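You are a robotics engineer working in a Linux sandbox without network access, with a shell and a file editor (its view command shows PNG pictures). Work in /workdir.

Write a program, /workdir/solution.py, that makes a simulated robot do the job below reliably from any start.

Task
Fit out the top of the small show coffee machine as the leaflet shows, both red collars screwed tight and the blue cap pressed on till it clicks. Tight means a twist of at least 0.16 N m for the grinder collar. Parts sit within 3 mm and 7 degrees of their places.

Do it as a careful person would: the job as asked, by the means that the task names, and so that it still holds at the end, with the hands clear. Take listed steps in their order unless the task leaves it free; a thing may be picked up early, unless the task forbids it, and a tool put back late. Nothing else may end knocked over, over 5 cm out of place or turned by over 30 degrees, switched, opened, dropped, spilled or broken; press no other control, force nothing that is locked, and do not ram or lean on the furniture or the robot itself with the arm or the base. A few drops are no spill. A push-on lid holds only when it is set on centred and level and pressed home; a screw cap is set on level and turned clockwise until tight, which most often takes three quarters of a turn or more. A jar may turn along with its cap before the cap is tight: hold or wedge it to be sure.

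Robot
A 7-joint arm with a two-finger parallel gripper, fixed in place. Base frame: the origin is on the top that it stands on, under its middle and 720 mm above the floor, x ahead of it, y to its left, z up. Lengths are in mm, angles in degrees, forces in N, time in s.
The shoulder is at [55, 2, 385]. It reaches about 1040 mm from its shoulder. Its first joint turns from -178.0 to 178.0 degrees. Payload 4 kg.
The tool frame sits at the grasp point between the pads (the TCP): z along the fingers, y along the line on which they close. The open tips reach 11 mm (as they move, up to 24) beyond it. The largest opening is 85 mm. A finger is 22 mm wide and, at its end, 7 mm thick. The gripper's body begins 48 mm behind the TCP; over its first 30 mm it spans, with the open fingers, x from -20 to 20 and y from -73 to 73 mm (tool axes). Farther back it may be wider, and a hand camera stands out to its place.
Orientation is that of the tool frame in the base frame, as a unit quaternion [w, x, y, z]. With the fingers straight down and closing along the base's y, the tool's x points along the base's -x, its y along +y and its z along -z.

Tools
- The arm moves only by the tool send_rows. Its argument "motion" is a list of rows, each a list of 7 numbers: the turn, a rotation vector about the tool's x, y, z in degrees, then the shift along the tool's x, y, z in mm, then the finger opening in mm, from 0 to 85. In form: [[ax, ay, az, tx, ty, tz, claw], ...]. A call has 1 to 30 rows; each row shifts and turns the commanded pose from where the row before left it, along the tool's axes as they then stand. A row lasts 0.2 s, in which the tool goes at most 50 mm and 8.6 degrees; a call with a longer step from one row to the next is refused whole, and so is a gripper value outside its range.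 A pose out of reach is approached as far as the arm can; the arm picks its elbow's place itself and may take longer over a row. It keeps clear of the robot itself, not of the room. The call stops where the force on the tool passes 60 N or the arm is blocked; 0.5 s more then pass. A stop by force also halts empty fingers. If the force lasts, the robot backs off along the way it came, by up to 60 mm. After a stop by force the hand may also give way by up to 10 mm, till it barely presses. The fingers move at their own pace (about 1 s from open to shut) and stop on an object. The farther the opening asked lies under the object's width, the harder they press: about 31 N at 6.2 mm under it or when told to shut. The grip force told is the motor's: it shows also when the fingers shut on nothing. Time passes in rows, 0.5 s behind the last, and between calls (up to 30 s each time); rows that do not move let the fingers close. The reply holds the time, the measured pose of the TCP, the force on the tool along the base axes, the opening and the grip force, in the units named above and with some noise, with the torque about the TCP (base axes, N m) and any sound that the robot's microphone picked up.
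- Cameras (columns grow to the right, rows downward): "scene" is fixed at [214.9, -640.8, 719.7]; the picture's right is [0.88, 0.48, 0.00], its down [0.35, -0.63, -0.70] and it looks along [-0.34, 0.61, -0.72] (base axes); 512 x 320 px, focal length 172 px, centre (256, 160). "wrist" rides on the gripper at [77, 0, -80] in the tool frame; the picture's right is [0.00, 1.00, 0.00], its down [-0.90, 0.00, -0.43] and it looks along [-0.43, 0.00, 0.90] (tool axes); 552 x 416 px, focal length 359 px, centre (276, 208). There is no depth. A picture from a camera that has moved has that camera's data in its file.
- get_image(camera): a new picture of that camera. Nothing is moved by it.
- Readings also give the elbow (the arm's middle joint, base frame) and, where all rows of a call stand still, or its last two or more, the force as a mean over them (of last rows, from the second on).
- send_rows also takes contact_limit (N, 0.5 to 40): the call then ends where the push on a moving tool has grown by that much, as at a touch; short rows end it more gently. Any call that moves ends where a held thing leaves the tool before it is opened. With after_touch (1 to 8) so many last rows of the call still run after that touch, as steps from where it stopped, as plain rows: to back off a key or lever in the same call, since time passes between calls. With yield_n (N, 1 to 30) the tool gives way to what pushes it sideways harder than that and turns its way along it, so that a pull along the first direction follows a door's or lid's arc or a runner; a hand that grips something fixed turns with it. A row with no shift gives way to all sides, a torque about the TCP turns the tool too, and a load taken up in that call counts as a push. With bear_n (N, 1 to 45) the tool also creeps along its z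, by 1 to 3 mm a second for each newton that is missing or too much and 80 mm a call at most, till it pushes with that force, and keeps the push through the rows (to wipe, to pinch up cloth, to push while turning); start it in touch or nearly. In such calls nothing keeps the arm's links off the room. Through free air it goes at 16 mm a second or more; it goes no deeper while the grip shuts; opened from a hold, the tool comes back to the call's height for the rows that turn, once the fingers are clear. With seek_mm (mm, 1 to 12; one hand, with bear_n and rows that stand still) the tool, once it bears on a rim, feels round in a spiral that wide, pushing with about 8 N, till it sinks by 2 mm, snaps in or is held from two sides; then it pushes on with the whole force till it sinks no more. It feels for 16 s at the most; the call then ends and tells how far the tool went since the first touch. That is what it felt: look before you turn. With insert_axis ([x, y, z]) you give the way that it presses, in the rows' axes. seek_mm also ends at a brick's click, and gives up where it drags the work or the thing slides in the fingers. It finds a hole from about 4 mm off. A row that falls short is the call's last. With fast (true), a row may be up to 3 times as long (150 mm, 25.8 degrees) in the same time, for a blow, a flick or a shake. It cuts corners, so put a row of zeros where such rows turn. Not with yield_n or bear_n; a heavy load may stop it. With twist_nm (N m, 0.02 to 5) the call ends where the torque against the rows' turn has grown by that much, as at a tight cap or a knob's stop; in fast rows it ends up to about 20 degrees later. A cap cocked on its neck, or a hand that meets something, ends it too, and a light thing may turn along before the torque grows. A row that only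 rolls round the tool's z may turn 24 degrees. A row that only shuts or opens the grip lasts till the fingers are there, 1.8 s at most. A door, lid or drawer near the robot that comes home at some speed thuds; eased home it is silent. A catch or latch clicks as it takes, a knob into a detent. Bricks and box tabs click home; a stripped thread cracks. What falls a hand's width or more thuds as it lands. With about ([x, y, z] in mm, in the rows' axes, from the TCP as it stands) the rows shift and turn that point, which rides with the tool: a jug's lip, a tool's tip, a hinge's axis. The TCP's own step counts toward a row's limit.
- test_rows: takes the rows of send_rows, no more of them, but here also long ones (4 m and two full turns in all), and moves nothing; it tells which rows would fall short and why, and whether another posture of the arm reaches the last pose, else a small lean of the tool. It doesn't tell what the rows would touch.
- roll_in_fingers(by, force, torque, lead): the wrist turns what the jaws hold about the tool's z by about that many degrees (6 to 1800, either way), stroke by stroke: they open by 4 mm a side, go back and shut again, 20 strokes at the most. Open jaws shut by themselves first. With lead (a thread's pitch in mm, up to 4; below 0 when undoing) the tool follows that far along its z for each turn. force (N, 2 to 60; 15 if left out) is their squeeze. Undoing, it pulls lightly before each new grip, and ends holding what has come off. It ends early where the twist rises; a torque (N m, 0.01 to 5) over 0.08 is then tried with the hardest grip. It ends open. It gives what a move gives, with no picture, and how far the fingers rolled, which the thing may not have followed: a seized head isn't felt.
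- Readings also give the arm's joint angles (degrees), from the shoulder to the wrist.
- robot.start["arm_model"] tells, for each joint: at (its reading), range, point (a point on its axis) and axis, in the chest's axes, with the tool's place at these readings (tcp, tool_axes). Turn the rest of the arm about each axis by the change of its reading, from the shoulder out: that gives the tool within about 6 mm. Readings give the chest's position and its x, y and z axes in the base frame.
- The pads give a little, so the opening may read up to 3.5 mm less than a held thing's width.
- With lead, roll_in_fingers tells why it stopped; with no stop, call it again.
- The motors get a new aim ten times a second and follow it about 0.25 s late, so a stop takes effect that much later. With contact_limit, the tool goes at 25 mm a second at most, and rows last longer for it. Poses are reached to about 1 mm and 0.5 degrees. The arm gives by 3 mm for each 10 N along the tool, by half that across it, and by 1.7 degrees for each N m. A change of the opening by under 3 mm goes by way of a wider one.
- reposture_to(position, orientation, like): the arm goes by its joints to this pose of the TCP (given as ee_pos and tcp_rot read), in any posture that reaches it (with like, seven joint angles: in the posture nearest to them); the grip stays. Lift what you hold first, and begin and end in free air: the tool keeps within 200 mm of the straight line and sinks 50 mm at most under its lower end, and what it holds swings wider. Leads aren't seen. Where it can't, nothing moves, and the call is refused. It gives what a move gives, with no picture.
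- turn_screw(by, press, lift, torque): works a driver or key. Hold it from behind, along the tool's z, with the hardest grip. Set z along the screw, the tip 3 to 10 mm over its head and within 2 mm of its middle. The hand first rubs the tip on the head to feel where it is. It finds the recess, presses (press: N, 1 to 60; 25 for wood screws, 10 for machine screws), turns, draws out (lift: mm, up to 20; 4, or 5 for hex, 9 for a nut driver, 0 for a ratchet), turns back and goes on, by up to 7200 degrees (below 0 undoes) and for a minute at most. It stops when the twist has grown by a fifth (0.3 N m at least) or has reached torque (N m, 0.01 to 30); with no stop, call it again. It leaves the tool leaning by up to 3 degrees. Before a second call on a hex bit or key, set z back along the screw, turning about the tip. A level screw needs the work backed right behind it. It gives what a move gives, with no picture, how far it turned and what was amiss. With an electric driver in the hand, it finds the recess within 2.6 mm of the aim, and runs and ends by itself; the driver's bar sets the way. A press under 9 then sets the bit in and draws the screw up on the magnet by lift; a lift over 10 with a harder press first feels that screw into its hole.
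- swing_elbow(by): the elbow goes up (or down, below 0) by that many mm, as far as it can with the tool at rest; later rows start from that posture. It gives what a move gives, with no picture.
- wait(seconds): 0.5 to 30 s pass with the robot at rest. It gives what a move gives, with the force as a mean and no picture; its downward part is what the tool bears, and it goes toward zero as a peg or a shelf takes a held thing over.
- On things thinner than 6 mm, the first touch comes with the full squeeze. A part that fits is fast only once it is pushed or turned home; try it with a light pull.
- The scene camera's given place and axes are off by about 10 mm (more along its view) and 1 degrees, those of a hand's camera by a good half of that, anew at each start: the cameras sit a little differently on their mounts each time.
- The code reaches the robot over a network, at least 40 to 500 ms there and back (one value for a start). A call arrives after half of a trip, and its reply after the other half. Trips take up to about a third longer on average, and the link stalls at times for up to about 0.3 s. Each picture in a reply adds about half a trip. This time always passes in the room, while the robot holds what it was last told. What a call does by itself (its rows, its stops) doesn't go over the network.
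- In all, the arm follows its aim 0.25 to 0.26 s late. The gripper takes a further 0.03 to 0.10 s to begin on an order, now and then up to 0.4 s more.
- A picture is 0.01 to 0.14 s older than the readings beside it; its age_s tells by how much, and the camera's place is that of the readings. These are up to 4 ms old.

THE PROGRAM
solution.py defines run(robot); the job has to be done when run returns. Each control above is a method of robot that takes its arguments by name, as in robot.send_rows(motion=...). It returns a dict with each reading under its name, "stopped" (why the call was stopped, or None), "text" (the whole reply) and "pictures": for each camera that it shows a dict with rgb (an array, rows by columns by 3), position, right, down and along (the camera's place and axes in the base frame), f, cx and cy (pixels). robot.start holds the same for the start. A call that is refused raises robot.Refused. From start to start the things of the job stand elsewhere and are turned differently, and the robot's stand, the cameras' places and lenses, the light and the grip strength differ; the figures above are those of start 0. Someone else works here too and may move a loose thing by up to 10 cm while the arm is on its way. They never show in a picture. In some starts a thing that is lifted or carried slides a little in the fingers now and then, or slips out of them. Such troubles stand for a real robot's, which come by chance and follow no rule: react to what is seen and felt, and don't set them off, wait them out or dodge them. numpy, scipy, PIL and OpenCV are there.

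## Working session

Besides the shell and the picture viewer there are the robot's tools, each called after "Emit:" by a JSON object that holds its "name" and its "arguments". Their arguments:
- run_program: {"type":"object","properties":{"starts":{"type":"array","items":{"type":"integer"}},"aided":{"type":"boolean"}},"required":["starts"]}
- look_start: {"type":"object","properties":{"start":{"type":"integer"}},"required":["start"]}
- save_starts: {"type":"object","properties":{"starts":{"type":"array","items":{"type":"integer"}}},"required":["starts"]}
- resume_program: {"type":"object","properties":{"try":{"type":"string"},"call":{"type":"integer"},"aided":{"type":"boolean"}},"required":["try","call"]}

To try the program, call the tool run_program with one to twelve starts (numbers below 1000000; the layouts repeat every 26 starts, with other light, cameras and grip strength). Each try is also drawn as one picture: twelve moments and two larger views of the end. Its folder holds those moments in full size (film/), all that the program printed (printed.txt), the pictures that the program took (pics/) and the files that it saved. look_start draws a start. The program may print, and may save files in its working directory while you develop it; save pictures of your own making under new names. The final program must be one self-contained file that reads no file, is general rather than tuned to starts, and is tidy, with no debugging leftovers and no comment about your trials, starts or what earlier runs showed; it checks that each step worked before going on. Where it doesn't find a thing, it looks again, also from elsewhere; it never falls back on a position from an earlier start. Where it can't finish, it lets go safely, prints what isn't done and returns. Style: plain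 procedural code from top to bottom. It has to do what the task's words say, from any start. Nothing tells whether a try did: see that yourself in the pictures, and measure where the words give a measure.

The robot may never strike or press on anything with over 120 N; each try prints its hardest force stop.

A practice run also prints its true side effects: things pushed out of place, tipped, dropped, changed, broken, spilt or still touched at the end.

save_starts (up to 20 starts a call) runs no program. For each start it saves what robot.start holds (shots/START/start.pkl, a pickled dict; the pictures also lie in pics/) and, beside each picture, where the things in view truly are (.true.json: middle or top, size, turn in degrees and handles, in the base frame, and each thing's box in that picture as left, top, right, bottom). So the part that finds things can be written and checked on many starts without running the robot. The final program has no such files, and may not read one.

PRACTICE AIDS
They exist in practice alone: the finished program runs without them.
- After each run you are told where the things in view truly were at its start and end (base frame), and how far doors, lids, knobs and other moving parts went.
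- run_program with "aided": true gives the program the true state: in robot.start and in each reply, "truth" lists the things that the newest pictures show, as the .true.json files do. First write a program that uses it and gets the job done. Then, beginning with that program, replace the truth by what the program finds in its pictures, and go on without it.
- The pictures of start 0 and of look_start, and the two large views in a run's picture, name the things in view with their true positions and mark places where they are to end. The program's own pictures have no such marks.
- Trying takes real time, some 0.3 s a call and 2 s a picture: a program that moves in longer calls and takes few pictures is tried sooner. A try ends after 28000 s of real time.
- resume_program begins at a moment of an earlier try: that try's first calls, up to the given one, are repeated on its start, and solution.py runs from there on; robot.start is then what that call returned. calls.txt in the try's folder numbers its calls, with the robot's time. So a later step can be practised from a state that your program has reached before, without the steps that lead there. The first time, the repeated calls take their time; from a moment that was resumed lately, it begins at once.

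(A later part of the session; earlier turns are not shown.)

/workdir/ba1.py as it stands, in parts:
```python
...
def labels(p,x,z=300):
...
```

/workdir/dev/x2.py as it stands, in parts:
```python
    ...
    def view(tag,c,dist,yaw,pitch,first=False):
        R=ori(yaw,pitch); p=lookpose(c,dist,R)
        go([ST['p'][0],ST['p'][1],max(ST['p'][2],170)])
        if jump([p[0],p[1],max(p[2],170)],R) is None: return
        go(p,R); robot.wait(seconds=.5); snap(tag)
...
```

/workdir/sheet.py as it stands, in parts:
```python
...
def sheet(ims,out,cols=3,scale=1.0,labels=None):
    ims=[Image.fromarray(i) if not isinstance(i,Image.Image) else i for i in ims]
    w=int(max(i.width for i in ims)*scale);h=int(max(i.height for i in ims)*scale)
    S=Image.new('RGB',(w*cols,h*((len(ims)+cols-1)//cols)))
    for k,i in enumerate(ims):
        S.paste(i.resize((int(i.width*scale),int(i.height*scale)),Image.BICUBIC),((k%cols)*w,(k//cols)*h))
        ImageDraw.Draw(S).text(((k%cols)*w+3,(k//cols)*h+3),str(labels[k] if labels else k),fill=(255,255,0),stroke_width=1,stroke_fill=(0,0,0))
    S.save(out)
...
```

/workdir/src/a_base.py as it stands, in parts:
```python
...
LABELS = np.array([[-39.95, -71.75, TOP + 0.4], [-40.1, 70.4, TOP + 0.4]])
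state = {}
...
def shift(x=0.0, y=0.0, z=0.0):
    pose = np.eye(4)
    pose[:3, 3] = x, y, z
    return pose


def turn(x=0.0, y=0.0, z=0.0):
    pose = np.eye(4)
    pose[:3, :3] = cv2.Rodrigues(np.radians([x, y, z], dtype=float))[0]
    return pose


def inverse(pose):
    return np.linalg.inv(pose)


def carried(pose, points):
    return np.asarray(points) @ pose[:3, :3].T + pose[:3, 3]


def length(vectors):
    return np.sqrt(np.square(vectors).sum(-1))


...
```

Emit:
{"name": "run_program", "arguments": {"starts": [9,10,11,12,13,14,15,16,17], "aided": true}}

```text
start 9: the program ran to its end; ended at 56 s after 34 calls; force stops 0; side effects: none; picture: runs/013_start9/film.png
truly, at the start (base frame, mm): cup warming pan middle [431.0, -349.0, 10.0], turned 85.0 degrees; cup rail middle [514.0, 158.0, 29.0], turned -88.0 degrees; ring burr middle [366.0, -157.0, 12.0], turned -110.0 degrees; empty bean hopper middle [256.0, -251.0, 43.0], turned 84.0 degrees; finger guard middle [337.0, -557.0, 28.0], turned -23.0 degrees; house lid middle [267.0, -396.0, 15.0], turned 92.0 degrees; tablet chute cap middle [256.0, -506.0, 10.0], turned -43.0 degrees; grinder collar middle [518.0, -94.0, 16.0], turned -170.0 degrees
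truly, at the end (base frame, mm): cup warming pan middle [431.0, -349.0, 10.0], turned 85.0 degrees; cup rail middle [514.0, 158.0, 29.0], turned -88.0 degrees; ring burr middle [366.0, -157.0, 12.0], turned -110.0 degrees; empty bean hopper middle [256.0, -251.0, 43.0], turned 84.0 degrees; finger guard middle [337.0, -557.0, 28.0], turned -23.0 degrees; house lid middle [267.0, -396.0, 15.0], turned 92.0 degrees; tablet chute cap middle [256.0, -506.0, 10.0], turned -43.0 degrees; grinder collar middle [518.0, -94.0, 16.0], turned -170.0 degrees; leaflet middle [15.0, -439.0, 133.0], turned 107.0 degrees

start 10: the program ran to its end; ended at 56 s after 34 calls; force stops 0; side effects: none; picture: runs/013_start10/film.png
truly, at the start (base frame, mm): cup warming pan middle [484.0, -251.0, 10.0], turned 109.0 degrees; cup rail middle [478.0, 522.0, 29.0], turned -80.0 degrees; ring burr middle [505.0, -44.0, 12.0], turned 160.0 degrees; empty bean hopper middle [255.0, -200.0, 43.0], turned 90.0 degrees; finger guard middle [359.0, -501.0, 28.0], turned -131.0 degrees; house lid middle [289.0, -339.0, 15.0], turned -176.0 degrees; ring burr middle [388.0, 451.0, 12.0], turned 141.0 degrees; empty bean hopper middle [74.0, 324.0, 43.0], turned -28.0 degrees; finger guard middle [356.0, 321.0, 28.0], turned -63.0 degrees; decaf lid middle [133.0, 632.0, 15.0], turned -120.0 degrees; tablet chute cap middle [478.0, -419.0, 10.0], turned -32.0 degrees; grinder collar middle [412.0, -74.0, 16.0], turned -131.0 degrees; grinder collar middle [464.0, 329.0, 16.0], turned 50.0 degrees
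truly, at the end (base frame, mm): cup warming pan middle [484.0, -251.0, 10.0], turned 109.0 degrees; cup rail middle [478.0, 522.0, 29.0], turned -80.0 degrees; ring burr middle [505.0, -44.0, 12.0], turned 160.0 degrees; empty bean hopper middle [255.0, -200.0, 43.0], turned 90.0 degrees; finger guard middle [359.0, -501.0, 28.0], turned -131.0 degrees; house lid middle [289.0, -339.0, 15.0], turned -176.0 degrees; ring burr middle [388.0, 451.0, 12.0], turned 141.0 degrees; empty bean hopper middle [74.0, 324.0, 43.0], turned -28.0 degrees; finger guard middle [356.0, 321.0, 28.0], turned -63.0 degrees; decaf lid middle [133.0, 632.0, 15.0], turned -120.0 degrees; tablet chute cap middle [478.0, -419.0, 10.0], turned -32.0 degrees; grinder collar middle [412.0, -74.0, 16.0], turned -131.0 degrees; grinder collar middle [464.0, 329.0, 16.0], turned 50.0 degrees; leaflet middle [24.0, -367.0, 133.0], turned 106.0 degrees

start 11: the program ran to its end; ended at 58 s after 34 calls; force stops 0; side effects: none; picture: runs/013_start11/film.png
truly, at the start (base frame, mm): cup warming pan middle [477.0, -259.0, 10.0], turned 81.0 degrees; ring burr middle [512.0, 88.0, 12.0], turned -133.0 degrees; empty bean hopper middle [256.0, -303.0, 43.0], turned 176.0 degrees; finger guard middle [320.0, -170.0, 28.0], turned -74.0 degrees; house lid middle [425.0, -462.0, 15.0], turned -87.0 degrees; ring burr middle [547.0, 297.0, 12.0], turned 16.0 degrees; tablet chute cap middle [295.0, -430.0, 10.0], turned 21.0 degrees; grinder collar middle [371.0, -324.0, 16.0], turned 91.0 degrees
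truly, at the end (base frame, mm): cup warming pan middle [477.0, -259.0, 10.0], turned 81.0 degrees; ring burr middle [512.0, 88.0, 12.0], turned -133.0 degrees; empty bean hopper middle [256.0, -303.0, 43.0], turned 176.0 degrees; finger guard middle [320.0, -170.0, 28.0], turned -74.0 degrees; house lid middle [425.0, -462.0, 15.0], turned -87.0 degrees; ring burr middle [547.0, 297.0, 12.0], turned 16.0 degrees; tablet chute cap middle [295.0, -430.0, 10.0], turned 21.0 degrees; grinder collar middle [371.0, -324.0, 16.0], turned 91.0 degrees; leaflet middle [8.0, -431.0, 133.0], turned 107.0 degrees

start 12: the program ran to its end; ended at 63 s after 34 calls; force stops 0; side effects: none; picture: runs/013_start12/film.png
truly, at the start (base frame, mm): cup rail middle [468.0, 531.0, 29.0], turned -81.0 degrees; empty bean hopper middle [231.0, -293.0, 43.0], turned 87.0 degrees; finger guard middle [474.0, -450.0, 28.0], turned -57.0 degrees; house lid middle [250.0, -481.0, 15.0], turned -161.0 degrees; ring burr middle [291.0, 478.0, 12.0], turned 20.0 degrees; empty bean hopper middle [244.0, 348.0, 43.0], turned -68.0 degrees; finger guard middle [308.0, 650.0, 28.0], turned 176.0 degrees; decaf lid middle [102.0, 521.0, 15.0], turned -70.0 degrees; grinder collar middle [171.0, -104.0, 16.0], turned 64.0 degrees; grinder collar middle [380.0, 389.0, 16.0], turned -116.0 degrees
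truly, at the end (base frame, mm): cup warming pan middle [460.0, -221.0, 10.0], turned 95.0 degrees; cup rail middle [468.0, 531.0, 29.0], turned -81.0 degrees; ring burr middle [343.0, -92.0, 12.0], turned 69.0 degrees; empty bean hopper middle [231.0, -293.0, 43.0], turned 87.0 degrees; finger guard middle [474.0, -450.0, 28.0], turned -57.0 degrees; house lid middle [250.0, -481.0, 15.0], turned -161.0 degrees; ring burr middle [291.0, 478.0, 12.0], turned 20.0 degrees; empty bean hopper middle [244.0, 348.0, 43.0], turned -68.0 degrees; finger guard middle [308.0, 650.0, 28.0], turned 176.0 degrees; decaf lid middle [102.0, 521.0, 15.0], turned -70.0 degrees; tablet chute cap middle [509.0, 23.0, 10.0], turned -93.0 degrees; grinder collar middle [171.0, -104.0, 16.0], turned 64.0 degrees; grinder collar middle [380.0, 389.0, 16.0], turned -116.0 degrees; leaflet middle [-4.0, -413.0, 133.0], turned 108.0 degrees

start 13: the program ran to its end; ended at 62 s after 34 calls; force stops 0; side effects: none; picture: runs/013_start13/film.png
truly, at the start (base frame, mm): cup warming pan middle [490.0, -216.0, 10.0], turned 90.0 degrees; cup rail middle [476.0, 340.0, 29.0], turned 73.0 degrees; ring burr middle [371.0, -196.0, 12.0], turned -125.0 degrees; finger guard middle [363.0, -305.0, 28.0], turned 29.0 degrees; house lid middle [252.0, -447.0, 15.0], turned 37.0 degrees; ring burr middle [413.0, 536.0, 12.0], turned -47.0 degrees; empty bean hopper middle [39.0, 295.0, 38.0], turned 18.0 degrees; finger guard middle [296.0, 241.0, 28.0], turned 17.0 degrees; decaf lid middle [218.0, 423.0, 15.0], turned 168.0 degrees; tablet chute cap middle [421.0, -400.0, 10.0], turned -30.0 degrees; grinder collar middle [485.0, -510.0, 16.0], turned -137.0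 degrees; grinder collar middle [377.0, 354.0, 16.0], turned -7.0 degrees
truly, at the end (base frame, mm): cup warming pan middle [490.0, -216.0, 10.0], turned 90.0 degrees; cup rail middle [476.0, 340.0, 29.0], turned 73.0 degrees; ring burr middle [371.0, -196.0, 12.0], turned -125.0 degrees; empty bean hopper middle [234.0, -240.0, 43.0], turned -94.0 degrees; finger guard middle [363.0, -305.0, 28.0], turned 29.0 degrees; house lid middle [252.0, -447.0, 15.0], turned 37.0 degrees; ring burr middle [413.0, 536.0, 12.0], turned -47.0 degrees; empty bean hopper middle [39.0, 295.0, 38.0], turned 18.0 degrees; finger guard middle [296.0, 241.0, 28.0], turned 17.0 degrees; decaf lid middle [218.0, 423.0, 15.0], turned 168.0 degrees; tablet chute cap middle [421.0, -400.0, 10.0], turned -30.0 degrees; grinder collar middle [485.0, -510.0, 16.0], turned -137.0 degrees; grinder collar middle [377.0, 354.0, 16.0], turned -7.0 degrees; leaflet middle [-7.0, -456.0, 133.0], turned 110.0 degrees

start 14: the program ran to its end; ended at 65 s after 34 calls; force stops 0; side effects: none; picture: runs/013_start14/film.png
truly, at the start (base frame, mm): cup warming pan middle [489.0, -246.0, 10.0], turned 93.0 degrees; cup rail middle [436.0, 462.0, 29.0], turned -92.0 degrees; empty bean hopper middle [257.0, -205.0, 43.0], turned 77.0 degrees; finger guard middle [466.0, -419.0, 28.0], turned -98.0 degrees; house lid middle [296.0, -438.0, 15.0], turned 73.0 degrees; ring burr middle [308.0, 346.0, 12.0], turned -61.0 degrees; empty bean hopper middle [91.0, 293.0, 43.0], turned -157.0 degrees; finger guard middle [357.0, 512.0, 28.0], turned 145.0 degrees; decaf lid middle [223.0, 526.0, 15.0], turned -111.0 degrees; grinder collar middle [384.0, -300.0, 16.0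], turned 108.0 degrees; grinder collar middle [446.0, 260.0, 16.0], turned 156.0 degrees
truly, at the end (base frame, mm): cup warming pan middle [489.0, -246.0, 10.0], turned 93.0 degrees; cup rail middle [436.0, 462.0, 29.0], turned -92.0 degrees; ring burr middle [506.0, 55.0, 12.0], turned -51.0 degrees; empty bean hopper middle [257.0, -205.0, 43.0], turned 77.0 degrees; house lid middle [296.0, -438.0, 15.0], turned 73.0 degrees; ring burr middle [308.0, 346.0, 12.0], turned -61.0 degrees; empty bean hopper middle [91.0, 293.0, 43.0], turned -157.0 degrees; finger guard middle [357.0, 512.0, 28.0], turned 145.0 degrees; decaf lid middle [223.0, 526.0, 15.0], turned -111.0 degrees; tablet chute cap middle [393.0, -160.0, 10.0], turned -100.0 degrees; grinder collar middle [384.0, -300.0, 16.0], turned 108.0 degrees; grinder collar middle [446.0, 260.0, 16.0], turned 156.0 degrees; leaflet middle [-7.0, -456.0, 133.0], turned 110.0 degrees

start 15: the program ran to its end; ended at 62 s after 34 calls; force stops 0; side effects: none; picture: runs/013_start15/film.png
truly, at the start (base frame, mm): cup warming pan middle [487.0, -243.0, 10.0], turned 97.0 degrees; cup rail middle [475.0, 430.0, 29.0], turned -107.0 degrees; ring burr middle [360.0, -200.0, 12.0], turned -72.0 degrees; empty bean hopper middle [246.0, -220.0, 43.0], turned -172.0 degrees; finger guard middle [391.0, -340.0, 28.0], turned 6.0 degrees; house lid middle [248.0, -492.0, 15.0], turned -83.0 degrees; ring burr middle [309.0, 296.0, 12.0], turned 117.0 degrees; empty bean hopper middle [163.0, 288.0, 43.0], turned -32.0 degrees; tablet chute cap middle [425.0, -511.0, 10.0], turned 46.0 degrees; grinder collar middle [303.0, -363.0, 16.0], turned -99.0 degrees; grinder collar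 middle [288.0, 448.0, 16.0], turned 73.0 degrees
truly, at the end (base frame, mm): cup warming pan middle [487.0, -243.0, 10.0], turned 97.0 degrees; ring burr middle [360.0, -200.0, 12.0], turned -72.0 degrees; empty bean hopper middle [246.0, -220.0, 43.0], turned -172.0 degrees; finger guard middle [391.0, -340.0, 28.0], turned 6.0 degrees; house lid middle [248.0, -492.0, 15.0], turned -83.0 degrees; empty bean hopper middle [163.0, 288.0, 43.0], turned -32.0 degrees; tablet chute cap middle [425.0, -511.0, 10.0], turned 46.0 degrees; grinder collar middle [303.0, -363.0, 16.0], turned -99.0 degrees; leaflet middle [-2.0, -459.0, 133.0], turned 111.0 degrees

start 16: the program ran to its end; ended at 66 s after 34 calls; force stops 0; side effects: none; picture: runs/013_start16/film.png
truly, at the start (base frame, mm): cup warming pan middle [490.0, -296.0, 10.0], turned 87.0 degrees; cup rail middle [473.0, 432.0, 29.0], turned 104.0 degrees; ring burr middle [469.0, -118.0, 12.0], turned 146.0 degrees; empty bean hopper middle [275.0, -254.0, 43.0], turned -6.0 degrees; finger guard middle [390.0, -237.0, 28.0], turned 173.0 degrees; house lid middle [272.0, -428.0, 15.0], turned 93.0 degrees; empty bean hopper middle [160.0, 281.0, 43.0], turned 112.0 degrees; finger guard middle [276.0, 367.0, 28.0], turned 78.0 degrees; tablet chute cap middle [209.0, -120.0, 10.0], turned 37.0 degrees; grinder collar middle [422.0, -470.0, 16.0], turned 30.0 degrees; grinder collar middle [351.0, 448.0, 16.0], turned 106.0 degrees
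truly, at the end (base frame, mm): cup warming pan middle [490.0, -296.0, 10.0], turned 87.0 degrees; ring burr middle [469.0, -118.0, 12.0], turned 146.0 degrees; empty bean hopper middle [275.0, -254.0, 43.0], turned -6.0 degrees; finger guard middle [390.0, -237.0, 28.0], turned 173.0 degrees; house lid middle [272.0, -428.0, 15.0], turned 93.0 degrees; empty bean hopper middle [160.0, 281.0, 43.0], turned 112.0 degrees; tablet chute cap middle [209.0, -120.0, 10.0], turned 37.0 degrees; grinder collar middle [422.0, -470.0, 16.0], turned 30.0 degrees; leaflet middle [-1.0, -455.0, 133.0], turned 111.0 degrees

start 17: the program ran to its end; ended at 56 s after 34 calls; force stops 0; side effects: none; picture: runs/013_start17/film.png
truly, at the start (base frame, mm): cup warming pan middle [484.0, -280.0, 10.0], turned 86.0 degrees; cup rail middle [469.0, 543.0, 29.0], turned 97.0 degrees; ring burr middle [372.0, -139.0, 12.0], turned 80.0 degrees; empty bean hopper middle [266.0, -249.0, 43.0], turned -4.0 degrees; finger guard middle [358.0, -513.0, 28.0], turned -160.0 degrees; house lid middle [299.0, -398.0, 15.0], turned 0.0 degrees; ring burr middle [396.0, 329.0, 12.0], turned 59.0 degrees; finger guard middle [268.0, 486.0, 28.0], turned 44.0 degrees; decaf lid middle [259.0, 619.0, 15.0], turned 87.0 degrees; tablet chute cap middle [516.0, -437.0, 10.0], turned 165.0 degrees; grinder collar middle [384.0, -239.0, 16.0], turned 163.0 degrees
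truly, at the end (base frame, mm): cup warming pan middle [484.0, -280.0, 10.0], turned 86.0 degrees; ring burr middle [372.0, -139.0, 12.0], turned 80.0 degrees; empty bean hopper middle [266.0, -249.0, 43.0], turned -4.0 degrees; finger guard middle [358.0, -513.0, 28.0], turned -160.0 degrees; house lid middle [299.0, -398.0, 15.0], turned 0.0 degrees; decaf lid middle [259.0, 619.0, 15.0], turned 87.0 degrees; tablet chute cap middle [516.0, -437.0, 10.0], turned 165.0 degrees; grinder collar middle [384.0, -239.0, 16.0], turned 163.0 degrees; leaflet middle [25.0, -426.0, 133.0], turned 108.0 degrees
```

Emit:
{"name": "run_program", "arguments": {"starts": [18,19,20,21,22,23,24,25], "aided": true}}

```text
start 18: the program ran to its end; ended at 66 s after 34 calls; force stops 0; side effects: none; picture: runs/014_start18/film.png
truly, at the start (base frame, mm): cup warming pan middle [429.0, -365.0, 10.0], turned 65.0 degrees; cup rail middle [495.0, 256.0, 29.0], turned 85.0 degrees; ring burr middle [220.0, -449.0, 12.0], turned 166.0 degrees; empty bean hopper middle [251.0, -288.0, 43.0], turned -125.0 degrees; finger guard middle [218.0, -577.0, 28.0], turned -140.0 degrees; house lid middle [331.0, -580.0, 15.0], turned -174.0 degrees; ring burr middle [385.0, 294.0, 12.0], turned 116.0 degrees; empty bean hopper middle [235.0, 229.0, 43.0], turned 163.0 degrees; decaf lid middle [125.0, 383.0, 15.0], turned 93.0 degrees; tablet chute cap middle [481.0, -623.0, 10.0], turned 175.0 degrees; grinder collar middle [297.0, -431.0, 16.0], turned 99.0 degrees
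truly, at the end (base frame, mm): cup warming pan middle [429.0, -365.0, 10.0], turned 65.0 degrees; ring burr middle [220.0, -449.0, 12.0], turned 166.0 degrees; empty bean hopper middle [251.0, -288.0, 43.0], turned -125.0 degrees; finger guard middle [218.0, -577.0, 28.0], turned -140.0 degrees; house lid middle [331.0, -580.0, 15.0], turned -174.0 degrees; decaf lid middle [125.0, 383.0, 15.0], turned 93.0 degrees; tablet chute cap middle [481.0, -623.0, 10.0], turned 175.0 degrees; grinder collar middle [297.0, -431.0, 16.0], turned 99.0 degrees; leaflet middle [0.0, -556.0, 133.0], turned 108.0 degrees

start 19: the program ran to its end; ended at 62 s after 34 calls; force stops 0; side effects: none; picture: runs/014_start19/film.png
truly, at the start (base frame, mm): cup warming pan middle [489.0, -216.0, 10.0], turned 89.0 degrees; cup rail middle [495.0, 410.0, 29.0], turned -90.0 degrees; ring burr middle [523.0, -427.0, 12.0], turned 119.0 degrees; empty bean hopper middle [338.0, -221.0, 43.0], turned -14.0 degrees; finger guard middle [339.0, -518.0, 28.0], turned -114.0 degrees; house lid middle [255.0, -400.0, 15.0], turned 90.0 degrees; ring burr middle [418.0, 311.0, 12.0], turned 146.0 degrees; empty bean hopper middle [234.0, 333.0, 43.0], turned 176.0 degrees; finger guard middle [436.0, 585.0, 28.0], turned -22.0 degrees; decaf lid middle [147.0, 530.0, 15.0], turned -134.0 degrees; tablet chute cap middle [492.0, -507.0, 10.0], turned -173.0 degrees; grinder collar middle [431.0, -407.0, 16.0], turned 163.0 degrees; grinder collar middle [367.0, 395.0, 16.0], turned 152.0 degrees
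truly, at the end (base frame, mm): cup warming pan middle [489.0, -216.0, 10.0], turned 89.0 degrees; cup rail middle [495.0, 410.0, 29.0], turned -90.0 degrees; empty bean hopper middle [338.0, -221.0, 43.0], turned -14.0 degrees; finger guard middle [339.0, -518.0, 28.0], turned -114.0 degrees; house lid middle [255.0, -400.0, 15.0], turned 90.0 degrees; ring burr middle [418.0, 311.0, 12.0], turned 146.0 degrees; empty bean hopper middle [234.0, 333.0, 43.0], turned 176.0 degrees; finger guard middle [436.0, 585.0, 28.0], turned -22.0 degrees; decaf lid middle [147.0, 530.0, 15.0], turned -134.0 degrees; tablet chute cap middle [492.0, -507.0, 10.0], turned -173.0 degrees; grinder collar middle [431.0, -407.0, 16.0], turned 163.0 degrees; grinder collar middle [367.0, 395.0, 16.0], turned 152.0 degrees; leaflet middle [28.0, -420.0, 133.0], turned 107.0 degrees

start 20: the program ran to its end; ended at 70 s after 34 calls; force stops 0; side effects: none; picture: runs/014_start20/film.png
truly, at the start (base frame, mm): cup warming pan middle [499.0, -296.0, 10.0], turned 91.0 degrees; cup rail middle [212.0, 232.0, 29.0], turned -1.0 degrees; house lid middle [291.0, -509.0, 15.0], turned 146.0 degrees; ring burr middle [491.0, 276.0, 12.0], turned 2.0 degrees; empty bean hopper middle [213.0, 359.0, 43.0], turned -68.0 degrees; finger guard middle [351.0, 413.0, 28.0], turned -112.0 degrees; decaf lid middle [140.0, 556.0, 15.0], turned 39.0 degrees; grinder collar middle [453.0, 372.0, 16.0], turned 92.0 degrees
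truly, at the end (base frame, mm): cup warming pan middle [499.0, -296.0, 10.0], turned 91.0 degrees; cup rail middle [212.0, 232.0, 29.0], turned -1.0 degrees; ring burr middle [262.0, -181.0, 12.0], turned 125.0 degrees; empty bean hopper middle [251.0, -308.0, 43.0], turned -89.0 degrees; finger guard middle [353.0, -187.0, 28.0], turned 160.0 degrees; house lid middle [291.0, -509.0, 15.0], turned 146.0 degrees; ring burr middle [491.0, 276.0, 12.0], turned 2.0 degrees; empty bean hopper middle [213.0, 359.0, 43.0], turned -68.0 degrees; finger guard middle [351.0, 413.0, 28.0], turned -112.0 degrees; decaf lid middle [140.0, 556.0, 15.0], turned 39.0 degrees; grinder collar middle [458.0, -132.0, 16.0], turned 80.0 degrees; grinder collar middle [453.0, 372.0, 16.0], turned 92.0 degrees; leaflet middle [-7.0, -456.0, 133.0], turned 110.0 degrees

start 21: the program ran to its end; ended at 67 s after 34 calls; force stops 0; side effects: none; picture: runs/014_start21/film.png
truly, at the start (base frame, mm): cup warming pan middle [496.0, -271.0, 10.0], turned 93.0 degrees; cup rail middle [484.0, 410.0, 29.0], turned -100.0 degrees; empty bean hopper middle [244.0, -192.0, 43.0], turned -16.0 degrees; ring burr middle [66.0, 308.0, 12.0], turned 84.0 degrees; empty bean hopper middle [355.0, 289.0, 43.0], turned 67.0 degrees; finger guard middle [279.0, 469.0, 28.0], turned -171.0 degrees; decaf lid middle [104.0, 469.0, 15.0], turned 160.0 degrees; tablet chute cap middle [365.0, -284.0, 10.0], turned 80.0 degrees; grinder collar middle [479.0, -468.0, 16.0], turned 98.0 degrees; grinder collar middle [399.0, 424.0, 16.0], turned -167.0 degrees
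truly, at the end (base frame, mm): cup warming pan middle [496.0, -271.0, 10.0], turned 93.0 degrees; cup rail middle [484.0, 410.0, 29.0], turned -100.0 degrees; ring burr middle [502.0, -121.0, 12.0], turned -156.0 degrees; empty bean hopper middle [244.0, -192.0, 43.0], turned -16.0 degrees; house lid middle [253.0, -438.0, 15.0], turned -45.0 degrees; ring burr middle [66.0, 308.0, 12.0], turned 84.0 degrees; empty bean hopper middle [355.0, 289.0, 43.0], turned 67.0 degrees; finger guard middle [279.0, 469.0, 28.0], turned -171.0 degrees; decaf lid middle [104.0, 469.0, 15.0], turned 160.0 degrees; tablet chute cap middle [365.0, -284.0, 10.0], turned 80.0 degrees; grinder collar middle [479.0, -468.0, 16.0], turned 98.0 degrees; grinder collar middle [399.0, 424.0, 16.0], turned -167.0 degrees; leaflet middle [-7.0, -456.0, 133.0], turned 110.0 degrees

start 22: the program ran to its end; ended at 60 s after 34 calls; force stops 0; side effects: none; picture: runs/014_start22/film.png
truly, at the start (base frame, mm): cup rail middle [524.0, 432.0, 29.0], turned 89.0 degrees; house lid middle [247.0, -459.0, 15.0], turned 71.0 degrees; ring burr middle [426.0, 475.0, 12.0], turned -70.0 degrees; empty bean hopper middle [172.0, 279.0, 43.0], turned 2.0 degrees; finger guard middle [300.0, 242.0, 28.0], turned 39.0 degrees; decaf lid middle [204.0, 427.0, 15.0], turned 93.0 degrees; grinder collar middle [398.0, 287.0, 16.0], turned -71.0 degrees
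truly, at the end (base frame, mm): cup warming pan middle [485.0, -204.0, 10.0], turned 89.0 degrees; cup rail middle [524.0, 432.0, 29.0], turned 89.0 degrees; empty bean hopper middle [247.0, -273.0, 43.0], turned 68.0 degrees; finger guard middle [478.0, -361.0, 28.0], turned -137.0 degrees; house lid middle [247.0, -459.0, 15.0], turned 71.0 degrees; ring burr middle [426.0, 475.0, 12.0], turned -70.0 degrees; empty bean hopper middle [172.0, 279.0, 43.0], turned 2.0 degrees; finger guard middle [300.0, 242.0, 28.0], turned 39.0 degrees; decaf lid middle [204.0, 427.0, 15.0], turned 93.0 degrees; tablet chute cap middle [369.0, -447.0, 10.0], turned -121.0 degrees; grinder collar middle [392.0, -241.0, 16.0], turned 89.0 degrees; grinder collar middle [398.0, 287.0, 16.0], turned -71.0 degrees; leaflet middle [-2.0, -460.0, 133.0], turned 109.0 degrees

start 23: the program ran to its end; ended at 57 s after 34 calls; force stops 0; side effects: none; picture: runs/014_start23/film.png
truly, at the start (base frame, mm): cup rail middle [350.0, 230.0, 29.0], turned 6.0 degrees; ring burr middle [487.0, -489.0, 12.0], turned -58.0 degrees; house lid middle [249.0, -419.0, 15.0], turned 93.0 degrees; ring burr middle [337.0, 585.0, 12.0], turned 139.0 degrees; empty bean hopper middle [144.0, 361.0, 43.0], turned -82.0 degrees; finger guard middle [388.0, 408.0, 28.0], turned 98.0 degrees; decaf lid middle [116.0, 536.0, 15.0], turned -153.0 degrees; tablet chute cap middle [279.0, -535.0, 10.0], turned -108.0 degrees; grinder collar middle [458.0, 501.0, 16.0], turned 174.0 degrees
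truly, at the end (base frame, mm): cup warming pan middle [492.0, -257.0, 10.0], turned -105.0 degrees; cup rail middle [350.0, 230.0, 29.0], turned 6.0 degrees; ring burr middle [487.0, -489.0, 12.0], turned -58.0 degrees; empty bean hopper middle [270.0, -262.0, 43.0], turned 87.0 degrees; finger guard middle [360.0, -395.0, 28.0], turned 54.0 degrees; house lid middle [249.0, -419.0, 15.0], turned 93.0 degrees; ring burr middle [337.0, 585.0, 12.0], turned 139.0 degrees; empty bean hopper middle [144.0, 361.0, 43.0], turned -82.0 degrees; finger guard middle [388.0, 408.0, 28.0], turned 98.0 degrees; decaf lid middle [116.0, 536.0, 15.0], turned -153.0 degrees; tablet chute cap middle [279.0, -535.0, 10.0], turned -108.0 degrees; grinder collar middle [375.0, -228.0, 16.0], turned 87.0 degrees; grinder collar middle [458.0, 501.0, 16.0], turned 174.0 degrees; leaflet middle [25.0, -410.0, 133.0], turned 104.0 degrees

start 24: the program ran to its end; ended at 60 s after 34 calls; force stops 0; side effects: none; picture: runs/014_start24/film.png
truly, at the start (base frame, mm): cup warming pan middle [472.0, -109.0, 10.0], turned 84.0 degrees; cup rail middle [461.0, 407.0, 29.0], turned -127.0 degrees; ring burr middle [450.0, -285.0, 12.0], turned 14.0 degrees; empty bean hopper middle [296.0, -136.0, 43.0], turned 88.0 degrees; house lid middle [252.0, -437.0, 15.0], turned 65.0 degrees; ring burr middle [333.0, 465.0, 12.0], turned 178.0 degrees; empty bean hopper middle [86.0, 290.0, 43.0], turned -46.0 degrees; finger guard middle [208.0, 390.0, 28.0], turned -94.0 degrees; decaf lid middle [178.0, 525.0, 15.0], turned -160.0 degrees; tablet chute cap middle [373.0, -278.0, 10.0], turned -91.0 degrees; grinder collar middle [250.0, -305.0, 16.0], turned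 59.0 degrees; grinder collar middle [370.0, 592.0, 16.0], turned -175.0 degrees
truly, at the end (base frame, mm): cup warming pan middle [472.0, -109.0, 10.0], turned 84.0 degrees; cup rail middle [461.0, 407.0, 29.0], turned -127.0 degrees; ring burr middle [450.0, -285.0, 12.0], turned 14.0 degrees; empty bean hopper middle [296.0, -136.0, 43.0], turned 88.0 degrees; finger guard middle [347.0, -25.0, 28.0], turned -28.0 degrees; house lid middle [252.0, -437.0, 15.0], turned 65.0 degrees; ring burr middle [333.0, 465.0, 12.0], turned 178.0 degrees; empty bean hopper middle [86.0, 290.0, 43.0], turned -46.0 degrees; finger guard middle [208.0, 390.0, 28.0], turned -94.0 degrees; decaf lid middle [178.0, 525.0, 15.0], turned -160.0 degrees; tablet chute cap middle [373.0, -278.0, 10.0], turned -91.0 degrees; grinder collar middle [250.0, -305.0, 16.0], turned 59.0 degrees; grinder collar middle [370.0, 592.0, 16.0], turned -175.0 degrees; leaflet middle [-5.0, -366.0, 133.0], turned 109.0 degrees

start 25: the program ran to its end; ended at 58 s after 34 calls; force stops 0; side effects: none; picture: runs/014_start25/film.png
truly, at the start (base frame, mm): cup warming pan middle [453.0, -227.0, 10.0], turned 93.0 degrees; ring burr middle [487.0, -399.0, 12.0], turned -5.0 degrees; empty bean hopper middle [313.0, -194.0, 43.0], turned 108.0 degrees; finger guard middle [406.0, -431.0, 28.0], turned 11.0 degrees; house lid middle [256.0, -503.0, 15.0], turned -17.0 degrees; decaf lid middle [155.0, 467.0, 15.0], turned 59.0 degrees; tablet chute cap middle [428.0, -518.0, 10.0], turned 17.0 degrees; grinder collar middle [250.0, -347.0, 16.0], turned -31.0 degrees
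truly, at the end (base frame, mm): cup warming pan middle [453.0, -227.0, 10.0], turned 93.0 degrees; ring burr middle [487.0, -399.0, 12.0], turned -5.0 degrees; empty bean hopper middle [313.0, -194.0, 43.0], turned 108.0 degrees; finger guard middle [406.0, -431.0, 28.0], turned 11.0 degrees; house lid middle [256.0, -503.0, 15.0], turned -17.0 degrees; decaf lid middle [155.0, 467.0, 15.0], turned 59.0 degrees; tablet chute cap middle [428.0, -518.0, 10.0], turned 17.0 degrees; grinder collar middle [250.0, -347.0, 16.0], turned -31.0 degrees; leaflet middle [10.0, -420.0, 133.0], turned 104.0 degrees
```

```bash
cd /workdir && cat > src/c_see.py <<'E'


# ---------------------------------------------------------------- pictures

def make_view(picture, width):
    mount = shift(*picture["position"])
    mount[:3, :3] = np.c_[picture["right"], picture["down"], picture["along"]]
    lens = np.array([[picture["f"], 0, picture["cx"] - 0.5], [0, picture["f"], picture["cy"] - 0.5], [0, 0, 1]])
    return {"rgb": np.asarray(picture["rgb"], np.float32), "mount": mount, "lens": lens, "width": width}


def camera(view):
    return view["mount"] @ state["mount_error"]


def pixels(view, points):
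    rays = carried(inverse(camera(view)), points) @ view["lens"].T
    return rays[..., :2] / np.maximum(rays[..., 2:], 1.0)


def from_above(view, plane, half):
    """The picture as it lies on the square of a plane, two pixels to the mm, rows along its x."""
    steps = np.arange(-half, half, 0.5)
    x, y = np.meshgrid(steps, steps, indexing="ij")
    points = carried(plane, np.dstack([x, y, 0 * x]))
    return cv2.remap(view["rgb"], pixels(view, points).astype(np.float32), None, cv2.INTER_LINEAR), points


# ---------------------------------------------------------------- finding the machine

def read_labels(view):
    """The middles of the words HOUSE and DECAF on the machine's top, or None."""
    eye = camera(view)
    middle = eye[:3, 3] + eye[:3, 2] * (LABELS[0, 2] - eye[2, 3]) / eye[2, 2]
    flat, points = from_above(view, shift(*middle), 0.75 * length(middle - eye[:3, 3]))
    ink = cv2.morphologyEx(flat[..., 0], cv2.MORPH_TOPHAT, np.ones((25, 25)))
    disc = cv2.getStructuringElement(cv2.MORPH_ELLIPSE, (11, 11))
    bright = (ink > np.maximum(25, 0.3 * flat[..., 0])).astype(np.uint8)
    count, blobs, sizes, _ = cv2.connectedComponentsWithStats(cv2.dilate(bright, disc))
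    words = []
    for blob in np.flatnonzero((sizes[:, 4] > 2200) & (sizes[:, 4] < 5000)):
        inside = blobs == blob
        weights = np.clip(2 * ink[inside] / np.percentile(ink[inside], 95) - 0.5, 0, 1)
        narrow, long = np.sqrt(np.linalg.eigvalsh(np.cov(points[inside][:, :2].T, aweights=weights)))
        red, _, blue = np.average(flat[inside], 0, weights)
        if 2.3 < narrow < 4.3 and 12.5 < long < 15.5:
            words.append((np.average(points[inside], 0, weights), blue / red))
    pairs = [(abs(length(white - orange) - length(LABELS[0] - LABELS[1])), white, orange)
             for white, white_tint in words for orange, orange_tint in words if orange_tint < 0.75 * white_tint]
    misfit, *pair = min(pairs, key=lambda entry: entry[0], default=[np.inf])
    return np.array(pair) if misfit < 12 else None


def machine_at(labels):
    across, drawn = labels[1] - labels[0], LABELS[1] - LABELS[0]
    yaw = np.degrees(np.arctan2(across[1], across[0]) - np.arctan2(drawn[1], drawn[0]))
    return shift(*labels.mean(0)) @ turn(z=yaw) @ shift(*-LABELS.mean(0))
E
cat > t_cal.py <<'E'
import pickle,glob,sys,time
exec(open('src/a_base.py').read()+open('src/c_see.py').read())
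np.set_printoptions(precision=2,suppress=True,linewidth=200)
out={}
for s in range(26):
    sh=pickle.load(open(glob.glob(f'runs/0[01][834]_start{s}/shots.pkl')[-1] if s else 'runs/008_start0/shots.pkl','rb'))
    V=[make_view(x['pic'],x['width']) for x in sh if x['tag'] in('first','cal')]
    state['mount_error']=np.eye(4); t=time.time()
    for it in range(2):
        obs=[(v,pixels(v,l),l) for v in V for l in [read_labels(v)] if l is not None]
        M0=machine_at(obs[0][2])
        def res(x):
            x=np.r_[x,0,0,0,0]
            state['mount_error']=shift(*x[:3])@turn(*x[3:6]); state['M']=M=M0@shift(x[6],x[7],x[9])@turn(z=x[8])
            o=[]
            for v,p,_ in obs:
                q=pixels(v,carried(M,LABELS*[1,1+x[10]/142,1]))-[275.5,207.5]
                o.append(q*(1+x[11]/100+x[12]/100*(q**2).sum(1,keepdims=True)/358**2)+[275.5,207.5]-p)
            return np.ravel(o)
        r2=least_squares(res,np.zeros(13),loss='soft_l1',f_scale=.3)
        r=least_squares(res,np.zeros(9),loss='soft_l1',f_scale=.3); res(r.x)
    M=state['M']; out[s]=(state['mount_error'],M)
    print(s,len(obs),len(V),r.x[:6],M[:2,3],round(np.degrees(M[1,0]),2),'rms %.2f %.2f'%(r.fun.std(),r2.fun.std()),r2.x[9:],(r2.x-np.r_[r.x,0,0,0,0])[6:9])
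print(np.sqrt(np.diag(np.linalg.inv(r.jac.T@r.jac)))*.2,np.sqrt(np.diag(np.linalg.inv(r2.jac.T@r2.jac)))*.2,time.time()-t)
pickle.dump(out,open('cal.pkl','wb'))
E
python3 t_cal.py
```

```text
0 6 6 [ 3.5   1.79  8.66 -0.74  0.16 -0.27] [327.28  50.98] 0.35 rms 0.24 0.20 [ 0.27 -1.29  1.15 -0.72] [-0.01  0.03 -0.06]
1 5 6 [ 0.03  7.63  5.17 -0.62 -0.47  0.46] [326.59 -50.1 ] 0.1 rms 0.17 0.05 [-9.42  0.87  1.4  -0.44] [ 0.04 -0.08 -0.13]
2 5 6 [ 4.32 -7.38  6.59 -0.04  0.05  0.12] [327.11  50.35] 0.16 rms 0.22 0.22 [ 0.17  0.55 -0.15  1.17] [ 0.04 -0.08 -0.05]
3 5 6 [-5.9   2.83  0.97 -0.   -0.06 -0.15] [327.39   0.06] -0.08 rms 0.10 0.08 [ 1.92 -0.2  -0.24 -2.51] [-0.    0.05  0.06]
4 6 6 [-3.63  1.4   6.03  0.35 -0.18  0.55] [326.95 100.34] -0.01 rms 0.37 0.32 [ 0.33 -0.22  1.67  2.41] [-0.03  0.02 -0.06]
5 5 6 [-0.81 -2.    5.21 -0.32 -0.39 -0.64] [326.77 -49.72] -0.1 rms 0.13 0.05 [-2.01  1.   -0.23  3.1 ] [ 0.03 -0.14 -0.14]
6 5 6 [-2.42  1.09  4.25  0.08  0.02 -0.07] [327.44  50.81] 0.39 rms 0.07 0.03 [12.08  1.57 -0.04 20.97] [-0.03 -0.1  -0.16]
7 5 6 [-6.64  4.44  2.34 -0.35 -0.27 -0.32] [326.56  50.9 ] 0.43 rms 0.25 0.21 [-0.2   0.6  -1.78 -7.7 ] [0.03 0.1  0.06]
8 5 6 [ 3.69 -6.68 -7.77  0.31 -0.1  -0.06] [327.48  50.17] 0.09 rms 0.26 0.19 [ 1.02 -0.49  0.9   3.92] [-0.08 -0.15 -0.06]
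9 7 7 [ 1.34 -3.86 -0.69 -0.7  -0.07 -0.25] [327.1  49.9] 0.01 rms 0.18 0.12 [-0.25 -0.9   0.31 -2.47] [ 0.01 -0.02 -0.01]
10 7 7 [  1.87  -2.35 -10.65  -0.23  -0.09  -0.21] [327.07 100.21] -0.07 rms 0.31 0.26 [ 0.65 -1.83  1.73 -0.55] [-0.04 -0.08 -0.05]
11 7 7 [-5.13 -2.36 -4.78 -0.14 -0.07  0.04] [326.92  50.18] -0.12 rms 0.18 0.11 [ 1.48 -1.63  1.06 -2.4 ] [-0.03  0.04  0.05]
12 7 7 [-6.21 -1.33 -7.55  0.03  0.04 -0.54] [326.9  100.02] 0.19 rms 0.23 0.17 [ 0.97 -0.99  1.24 -1.24] [-0.   -0.1  -0.06]
13 7 7 [-0.95  3.99  1.51  0.58  0.18  0.13] [326.63  49.94] 0.03 rms 0.12 0.10 [ 0.03 -0.34  0.18  0.46] [-0.02 -0.   -0.  ]
14 7 7 [-0.    4.18  2.35 -0.22  0.14 -0.09] [327.04  50.27] -0.03 rms 0.20 0.15 [ 0.34 -0.93  1.31 -1.19] [0.03 0.02 0.  ]
15 7 7 [ 2.31  2.04  4.17  0.12  0.53 -1.03] [327.1   50.73] 0.37 rms 0.85 0.67 [-2.21  1.16  0.24  1.04] [ 0.13 -0.11  0.15]
16 7 7 [-4.69 -2.98 -3.56 -0.64 -0.35  0.11] [327.36  50.33] 0.07 rms 0.25 0.14 [ 1.85 -2.11  2.87  5.11] [-0.03 -0.1   0.  ]
17 7 7 [ 1.43 -0.1  -0.81  0.05  0.68  0.58] [326.59  49.94] -0.16 rms 0.26 0.18 [ 1.11 -0.07 -1.32 -3.95] [ 0.   -0.01 -0.  ]
18 7 7 [ -6.1   -4.66 -12.13  -0.31  -0.31   0.49] [327.34 -49.73] -0.09 rms 0.24 0.19 [ 0.76 -0.26  0.86 -1.33] [-0.01  0.13  0.08]
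19 7 7 [-5.26 -2.05 -3.33  0.18  0.57 -0.13] [326.7   50.49] 0.13 rms 0.18 0.12 [ 0.72  0.52 -0.09  2.35] [0.   0.04 0.  ]
20 7 7 [-2.31  3.44  5.86  0.49  0.33 -0.43] [327.15  50.33] -0.0 rms 0.20 0.14 [ 0.63 -1.2   0.92 -3.52] [0.02 0.03 0.01]
21 7 7 [-0.48  3.47 -0.58  0.16 -0.37 -0.36] [327.15  50.37] 0.01 rms 0.23 0.17 [ 0.52 -1.61  0.43 -3.96] [ 0.01 -0.01  0.01]
22 7 7 [ 4.41  1.24 -0.96  0.02 -0.32  0.56] [327.2  50.4] -0.07 rms 0.14 0.12 [ 0.52 -0.86  0.82  0.76] [-0.01  0.03  0.01]
23 7 7 [ 1.04  7.61  2.26 -0.25  0.44  0.46] [327.16  50.56] -0.05 rms 0.21 0.18 [ 0.39  0.06 -0.62 -3.87] [0.02 0.01 0.02]
24 7 7 [-2.84 -0.42 -3.77  0.03 -0.12  0.35] [327.15 150.06] -0.0 rms 0.22 0.18 [-0.05 -0.05  0.79 -1.29] [ 0.03 -0.1  -0.1 ]
25 7 7 [-6.45 -4.95  5.72 -0.67 -0.07 -0.09] [327.04  49.8 ] -0.1 rms 0.22 0.18 [-1.19  1.24 -0.03  1.52] [ 0.04 -0.01 -0.02]
[0.23 0.16 0.12 0.04 0.05 0.11 0.05 0.11 0.1 ] [0.22 0.25 1.71 0.05 0.05 0.1  0.05 0.1  0.1  0.51 0.59 0.62 2.4 ] 0.8955423831939697
```

```bash
cd /workdir && cat > data.py <<'E'
import pickle,glob,json,numpy as np
KIND={'ring burr':'burr','grinder collar':'collar','tablet chute cap':'cap','cup warming pan':'pan','cup rail':'rail','empty bean hopper':'hopper','finger guard':'guard','house lid':'black lid','decaf lid':'orange lid'}
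def survey(s): return pickle.load(open(f'runs/{"008" if s<9 else "013" if s<18 else "014"}_start{s}/shots.pkl','rb'))
def layout(s):
    T={}
    for x in survey(s):
        for t in x['truth'] or []: T[(t['name'],tuple(t['centre']))]=t
    for t in json.load(open(f'shots/{s}/pics/000_scene.true.json'))['things']: T[(t['name'],tuple(t['centre']))]=t
    return list(T.values())
if __name__=='__main__':
    cal=pickle.load(open('cal.pkl','rb')); out={}
    for s in range(26):
        L=layout(s); ym=round(cal[s][1][1,3]/50)*50; out[s]=(ym,L)
        near=[]
        for t in L:
            if t['name'] in KIND:
                x,y=t['centre'][0]-327,t['centre'][1]-ym; d=np.hypot(max(x-158,-160-x,0),max(abs(y)-145,0))
                if d<60+(30 if 'hopper' in t['name'] or 'pan' in t['name'] else 0): near.append((KIND[t['name']],int(x),int(y),int(d)))
        print(s,ym,sum(t['name'] in KIND for t in L),near,[(t['name'][:6],*map(int,t['centre'][:2]),int(t['yaw'])) for t in L if t['name'] not in KIND])
    print([t for t in L if t['name'] not in KIND])
    pickle.dump(out,open('layouts.pkl','wb'))
E
python3 data.py; python3 - <<'E'
import sys; sys.path.insert(0,'/workdir')
from data import *; from sheet import sheet
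from PIL import Image
ims=[survey(s)[i]['pic']['rgb'] for s,i in ((13,7),(12,16),(10,12),(16,16),(20,7))]
ims.append(np.array(Image.open('shots/3/pics/000_scene.png').convert('RGB').crop((230,110,368,214)).resize((552,416),Image.BICUBIC)))
sheet(ims,'pics/a.png',3,1)
E
```

```text
0 50 13 [] [('coffee', -68, 450, 82), ('coffee', -38, 609, 73)]
1 -50 13 [] [('coffee', -38, 509, 73), ('coffee', -68, 350, 82)]
2 50 13 [] [('coffee', -68, 450, 82), ('coffee', -38, 609, 73)]
3 0 13 [('burr', -182, -130, 22), ('hopper', -129, 223, 78), ('guard', 161, 197, 52)] [('coffee', -68, 400, 82), ('coffee', -38, 559, 73)]
4 100 13 [('burr', 60, -186, 41), ('hopper', -147, 220, 75)] [('coffee', -68, 500, 82)]
5 -50 13 [('burr', 54, -173, 28), ('hopper', -70, -221, 76), ('guard', 202, 130, 44)] [('coffee', -38, 509, 73), ('coffee', -68, 350, 82)]
6 50 13 [('burr', 190, 55, 32), ('collar', 30, -204, 59)] [('coffee', -68, 450, 82), ('coffee', -38, 609, 73)]
7 50 13 [('guard', -72, -184, 39)] [('coffee', -68, 450, 82), ('coffee', -38, 609, 73)]
8 50 13 [('burr', 35, -190, 45)] [('coffee', -68, 450, 82), ('coffee', -38, 609, 73)]
9 50 13 [('rail', 187, 108, 29), ('hopper', -53, 211, 66), ('collar', 191, -144, 33)] [('coffee', -68, 450, 82), ('coffee', -38, 609, 73), ('leafle', 15, -439, 107)]
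10 100 13 [('burr', 178, -144, 20), ('collar', 85, -174, 29)] [('coffee', -68, 500, 82), ('coffee', -38, 659, 73), ('leafle', 24, -367, 106)]
11 50 13 [('burr', 185, 38, 27)] [('coffee', -68, 450, 82), ('coffee', -38, 609, 73), ('leafle', 8, -431, 107)]
12 100 13 [('cap', 182, -77, 24), ('collar', -156, -204, 59), ('burr', 16, -192, 47)] [('coffee', -68, 500, 82), ('coffee', -38, 659, 73), ('leafle', -4, -413, 108)]
13 50 13 [('guard', -31, 191, 46)] [('coffee', -68, 450, 82), ('coffee', -38, 609, 73), ('leafle', -7, -456, 110)]
14 50 13 [('burr', 179, 5, 21)] [('coffee', -68, 450, 82), ('coffee', -38, 609, 73), ('leafle', -7, -456, 110)]
15 50 13 [] [('coffee', -68, 450, 82), ('coffee', -38, 609, 73), ('leafle', -2, -459, 111)]
16 50 13 [('burr', 142, -168, 23), ('hopper', -167, 231, 86), ('cap', -118, -170, 25)] [('coffee', -68, 450, 82), ('coffee', -38, 609, 73), ('leafle', -1, -455, 111)]
17 50 13 [('burr', 45, -189, 44)] [('coffee', -68, 450, 82), ('coffee', -38, 609, 73), ('leafle', 25, -426, 108)]
18 -50 13 [] [('coffee', -68, 350, 82), ('coffee', -38, 509, 73), ('leafle', 0, -556, 108)]
19 50 13 [] [('coffee', -68, 450, 82), ('coffee', -38, 609, 73), ('leafle', 28, -420, 107)]
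20 50 13 [('rail', -115, 182, 37), ('collar', 131, -182, 37)] [('coffee', -68, 450, 82), ('coffee', -38, 609, 73), ('leafle', -7, -456, 110)]
21 50 13 [('burr', 175, -171, 31)] [('coffee', -68, 450, 82), ('coffee', -38, 609, 73), ('leafle', -7, -456, 110)]
22 50 13 [('hopper', -155, 229, 84), ('guard', -27, 192, 47)] [('coffee', -68, 450, 82), ('coffee', -38, 609, 73), ('leafle', -2, -460, 109)]
23 50 13 [('rail', 23, 180, 35)] [('coffee', -68, 450, 82), ('coffee', -38, 609, 73), ('leafle', 25, -410, 104)]
24 150 13 [('guard', 20, -175, 30), ('hopper', -241, 140, 81)] [('coffee', -68, 550, 82), ('coffee', -38, 709, 73), ('leafle', -5, -366, 109)]
25 50 13 [('hopper', 41, 216, 71)] [('coffee', -68, 450, 82), ('coffee', -38, 609, 73), ('leafle', 10, -420, 104)]
[{'name': 'coffee bag', 'centre': [-68.0, 450.0, 108.0], 'size': [125.0, 62.0, 215.0], 'yaw': 82.0, 'tilt': 0, 'foot_top_z': [0.0, 215.0]}, {'name': 'coffee bag', 'centre': [-38.0, 609.0, 108.0], 'size': [125.0, 62.0, 215.0], 'yaw': 73.0, 'tilt': 0, 'foot_top_z': [0.0, 215.0]}, {'name': 'leaflet', 'centre': [10.0, -420.0, 133.0], 'size': [420.0, 193.0, 265.0], 'yaw': 104.0, 'tilt': 0, 'foot_top_z': [0.0, 265.0]}]
```

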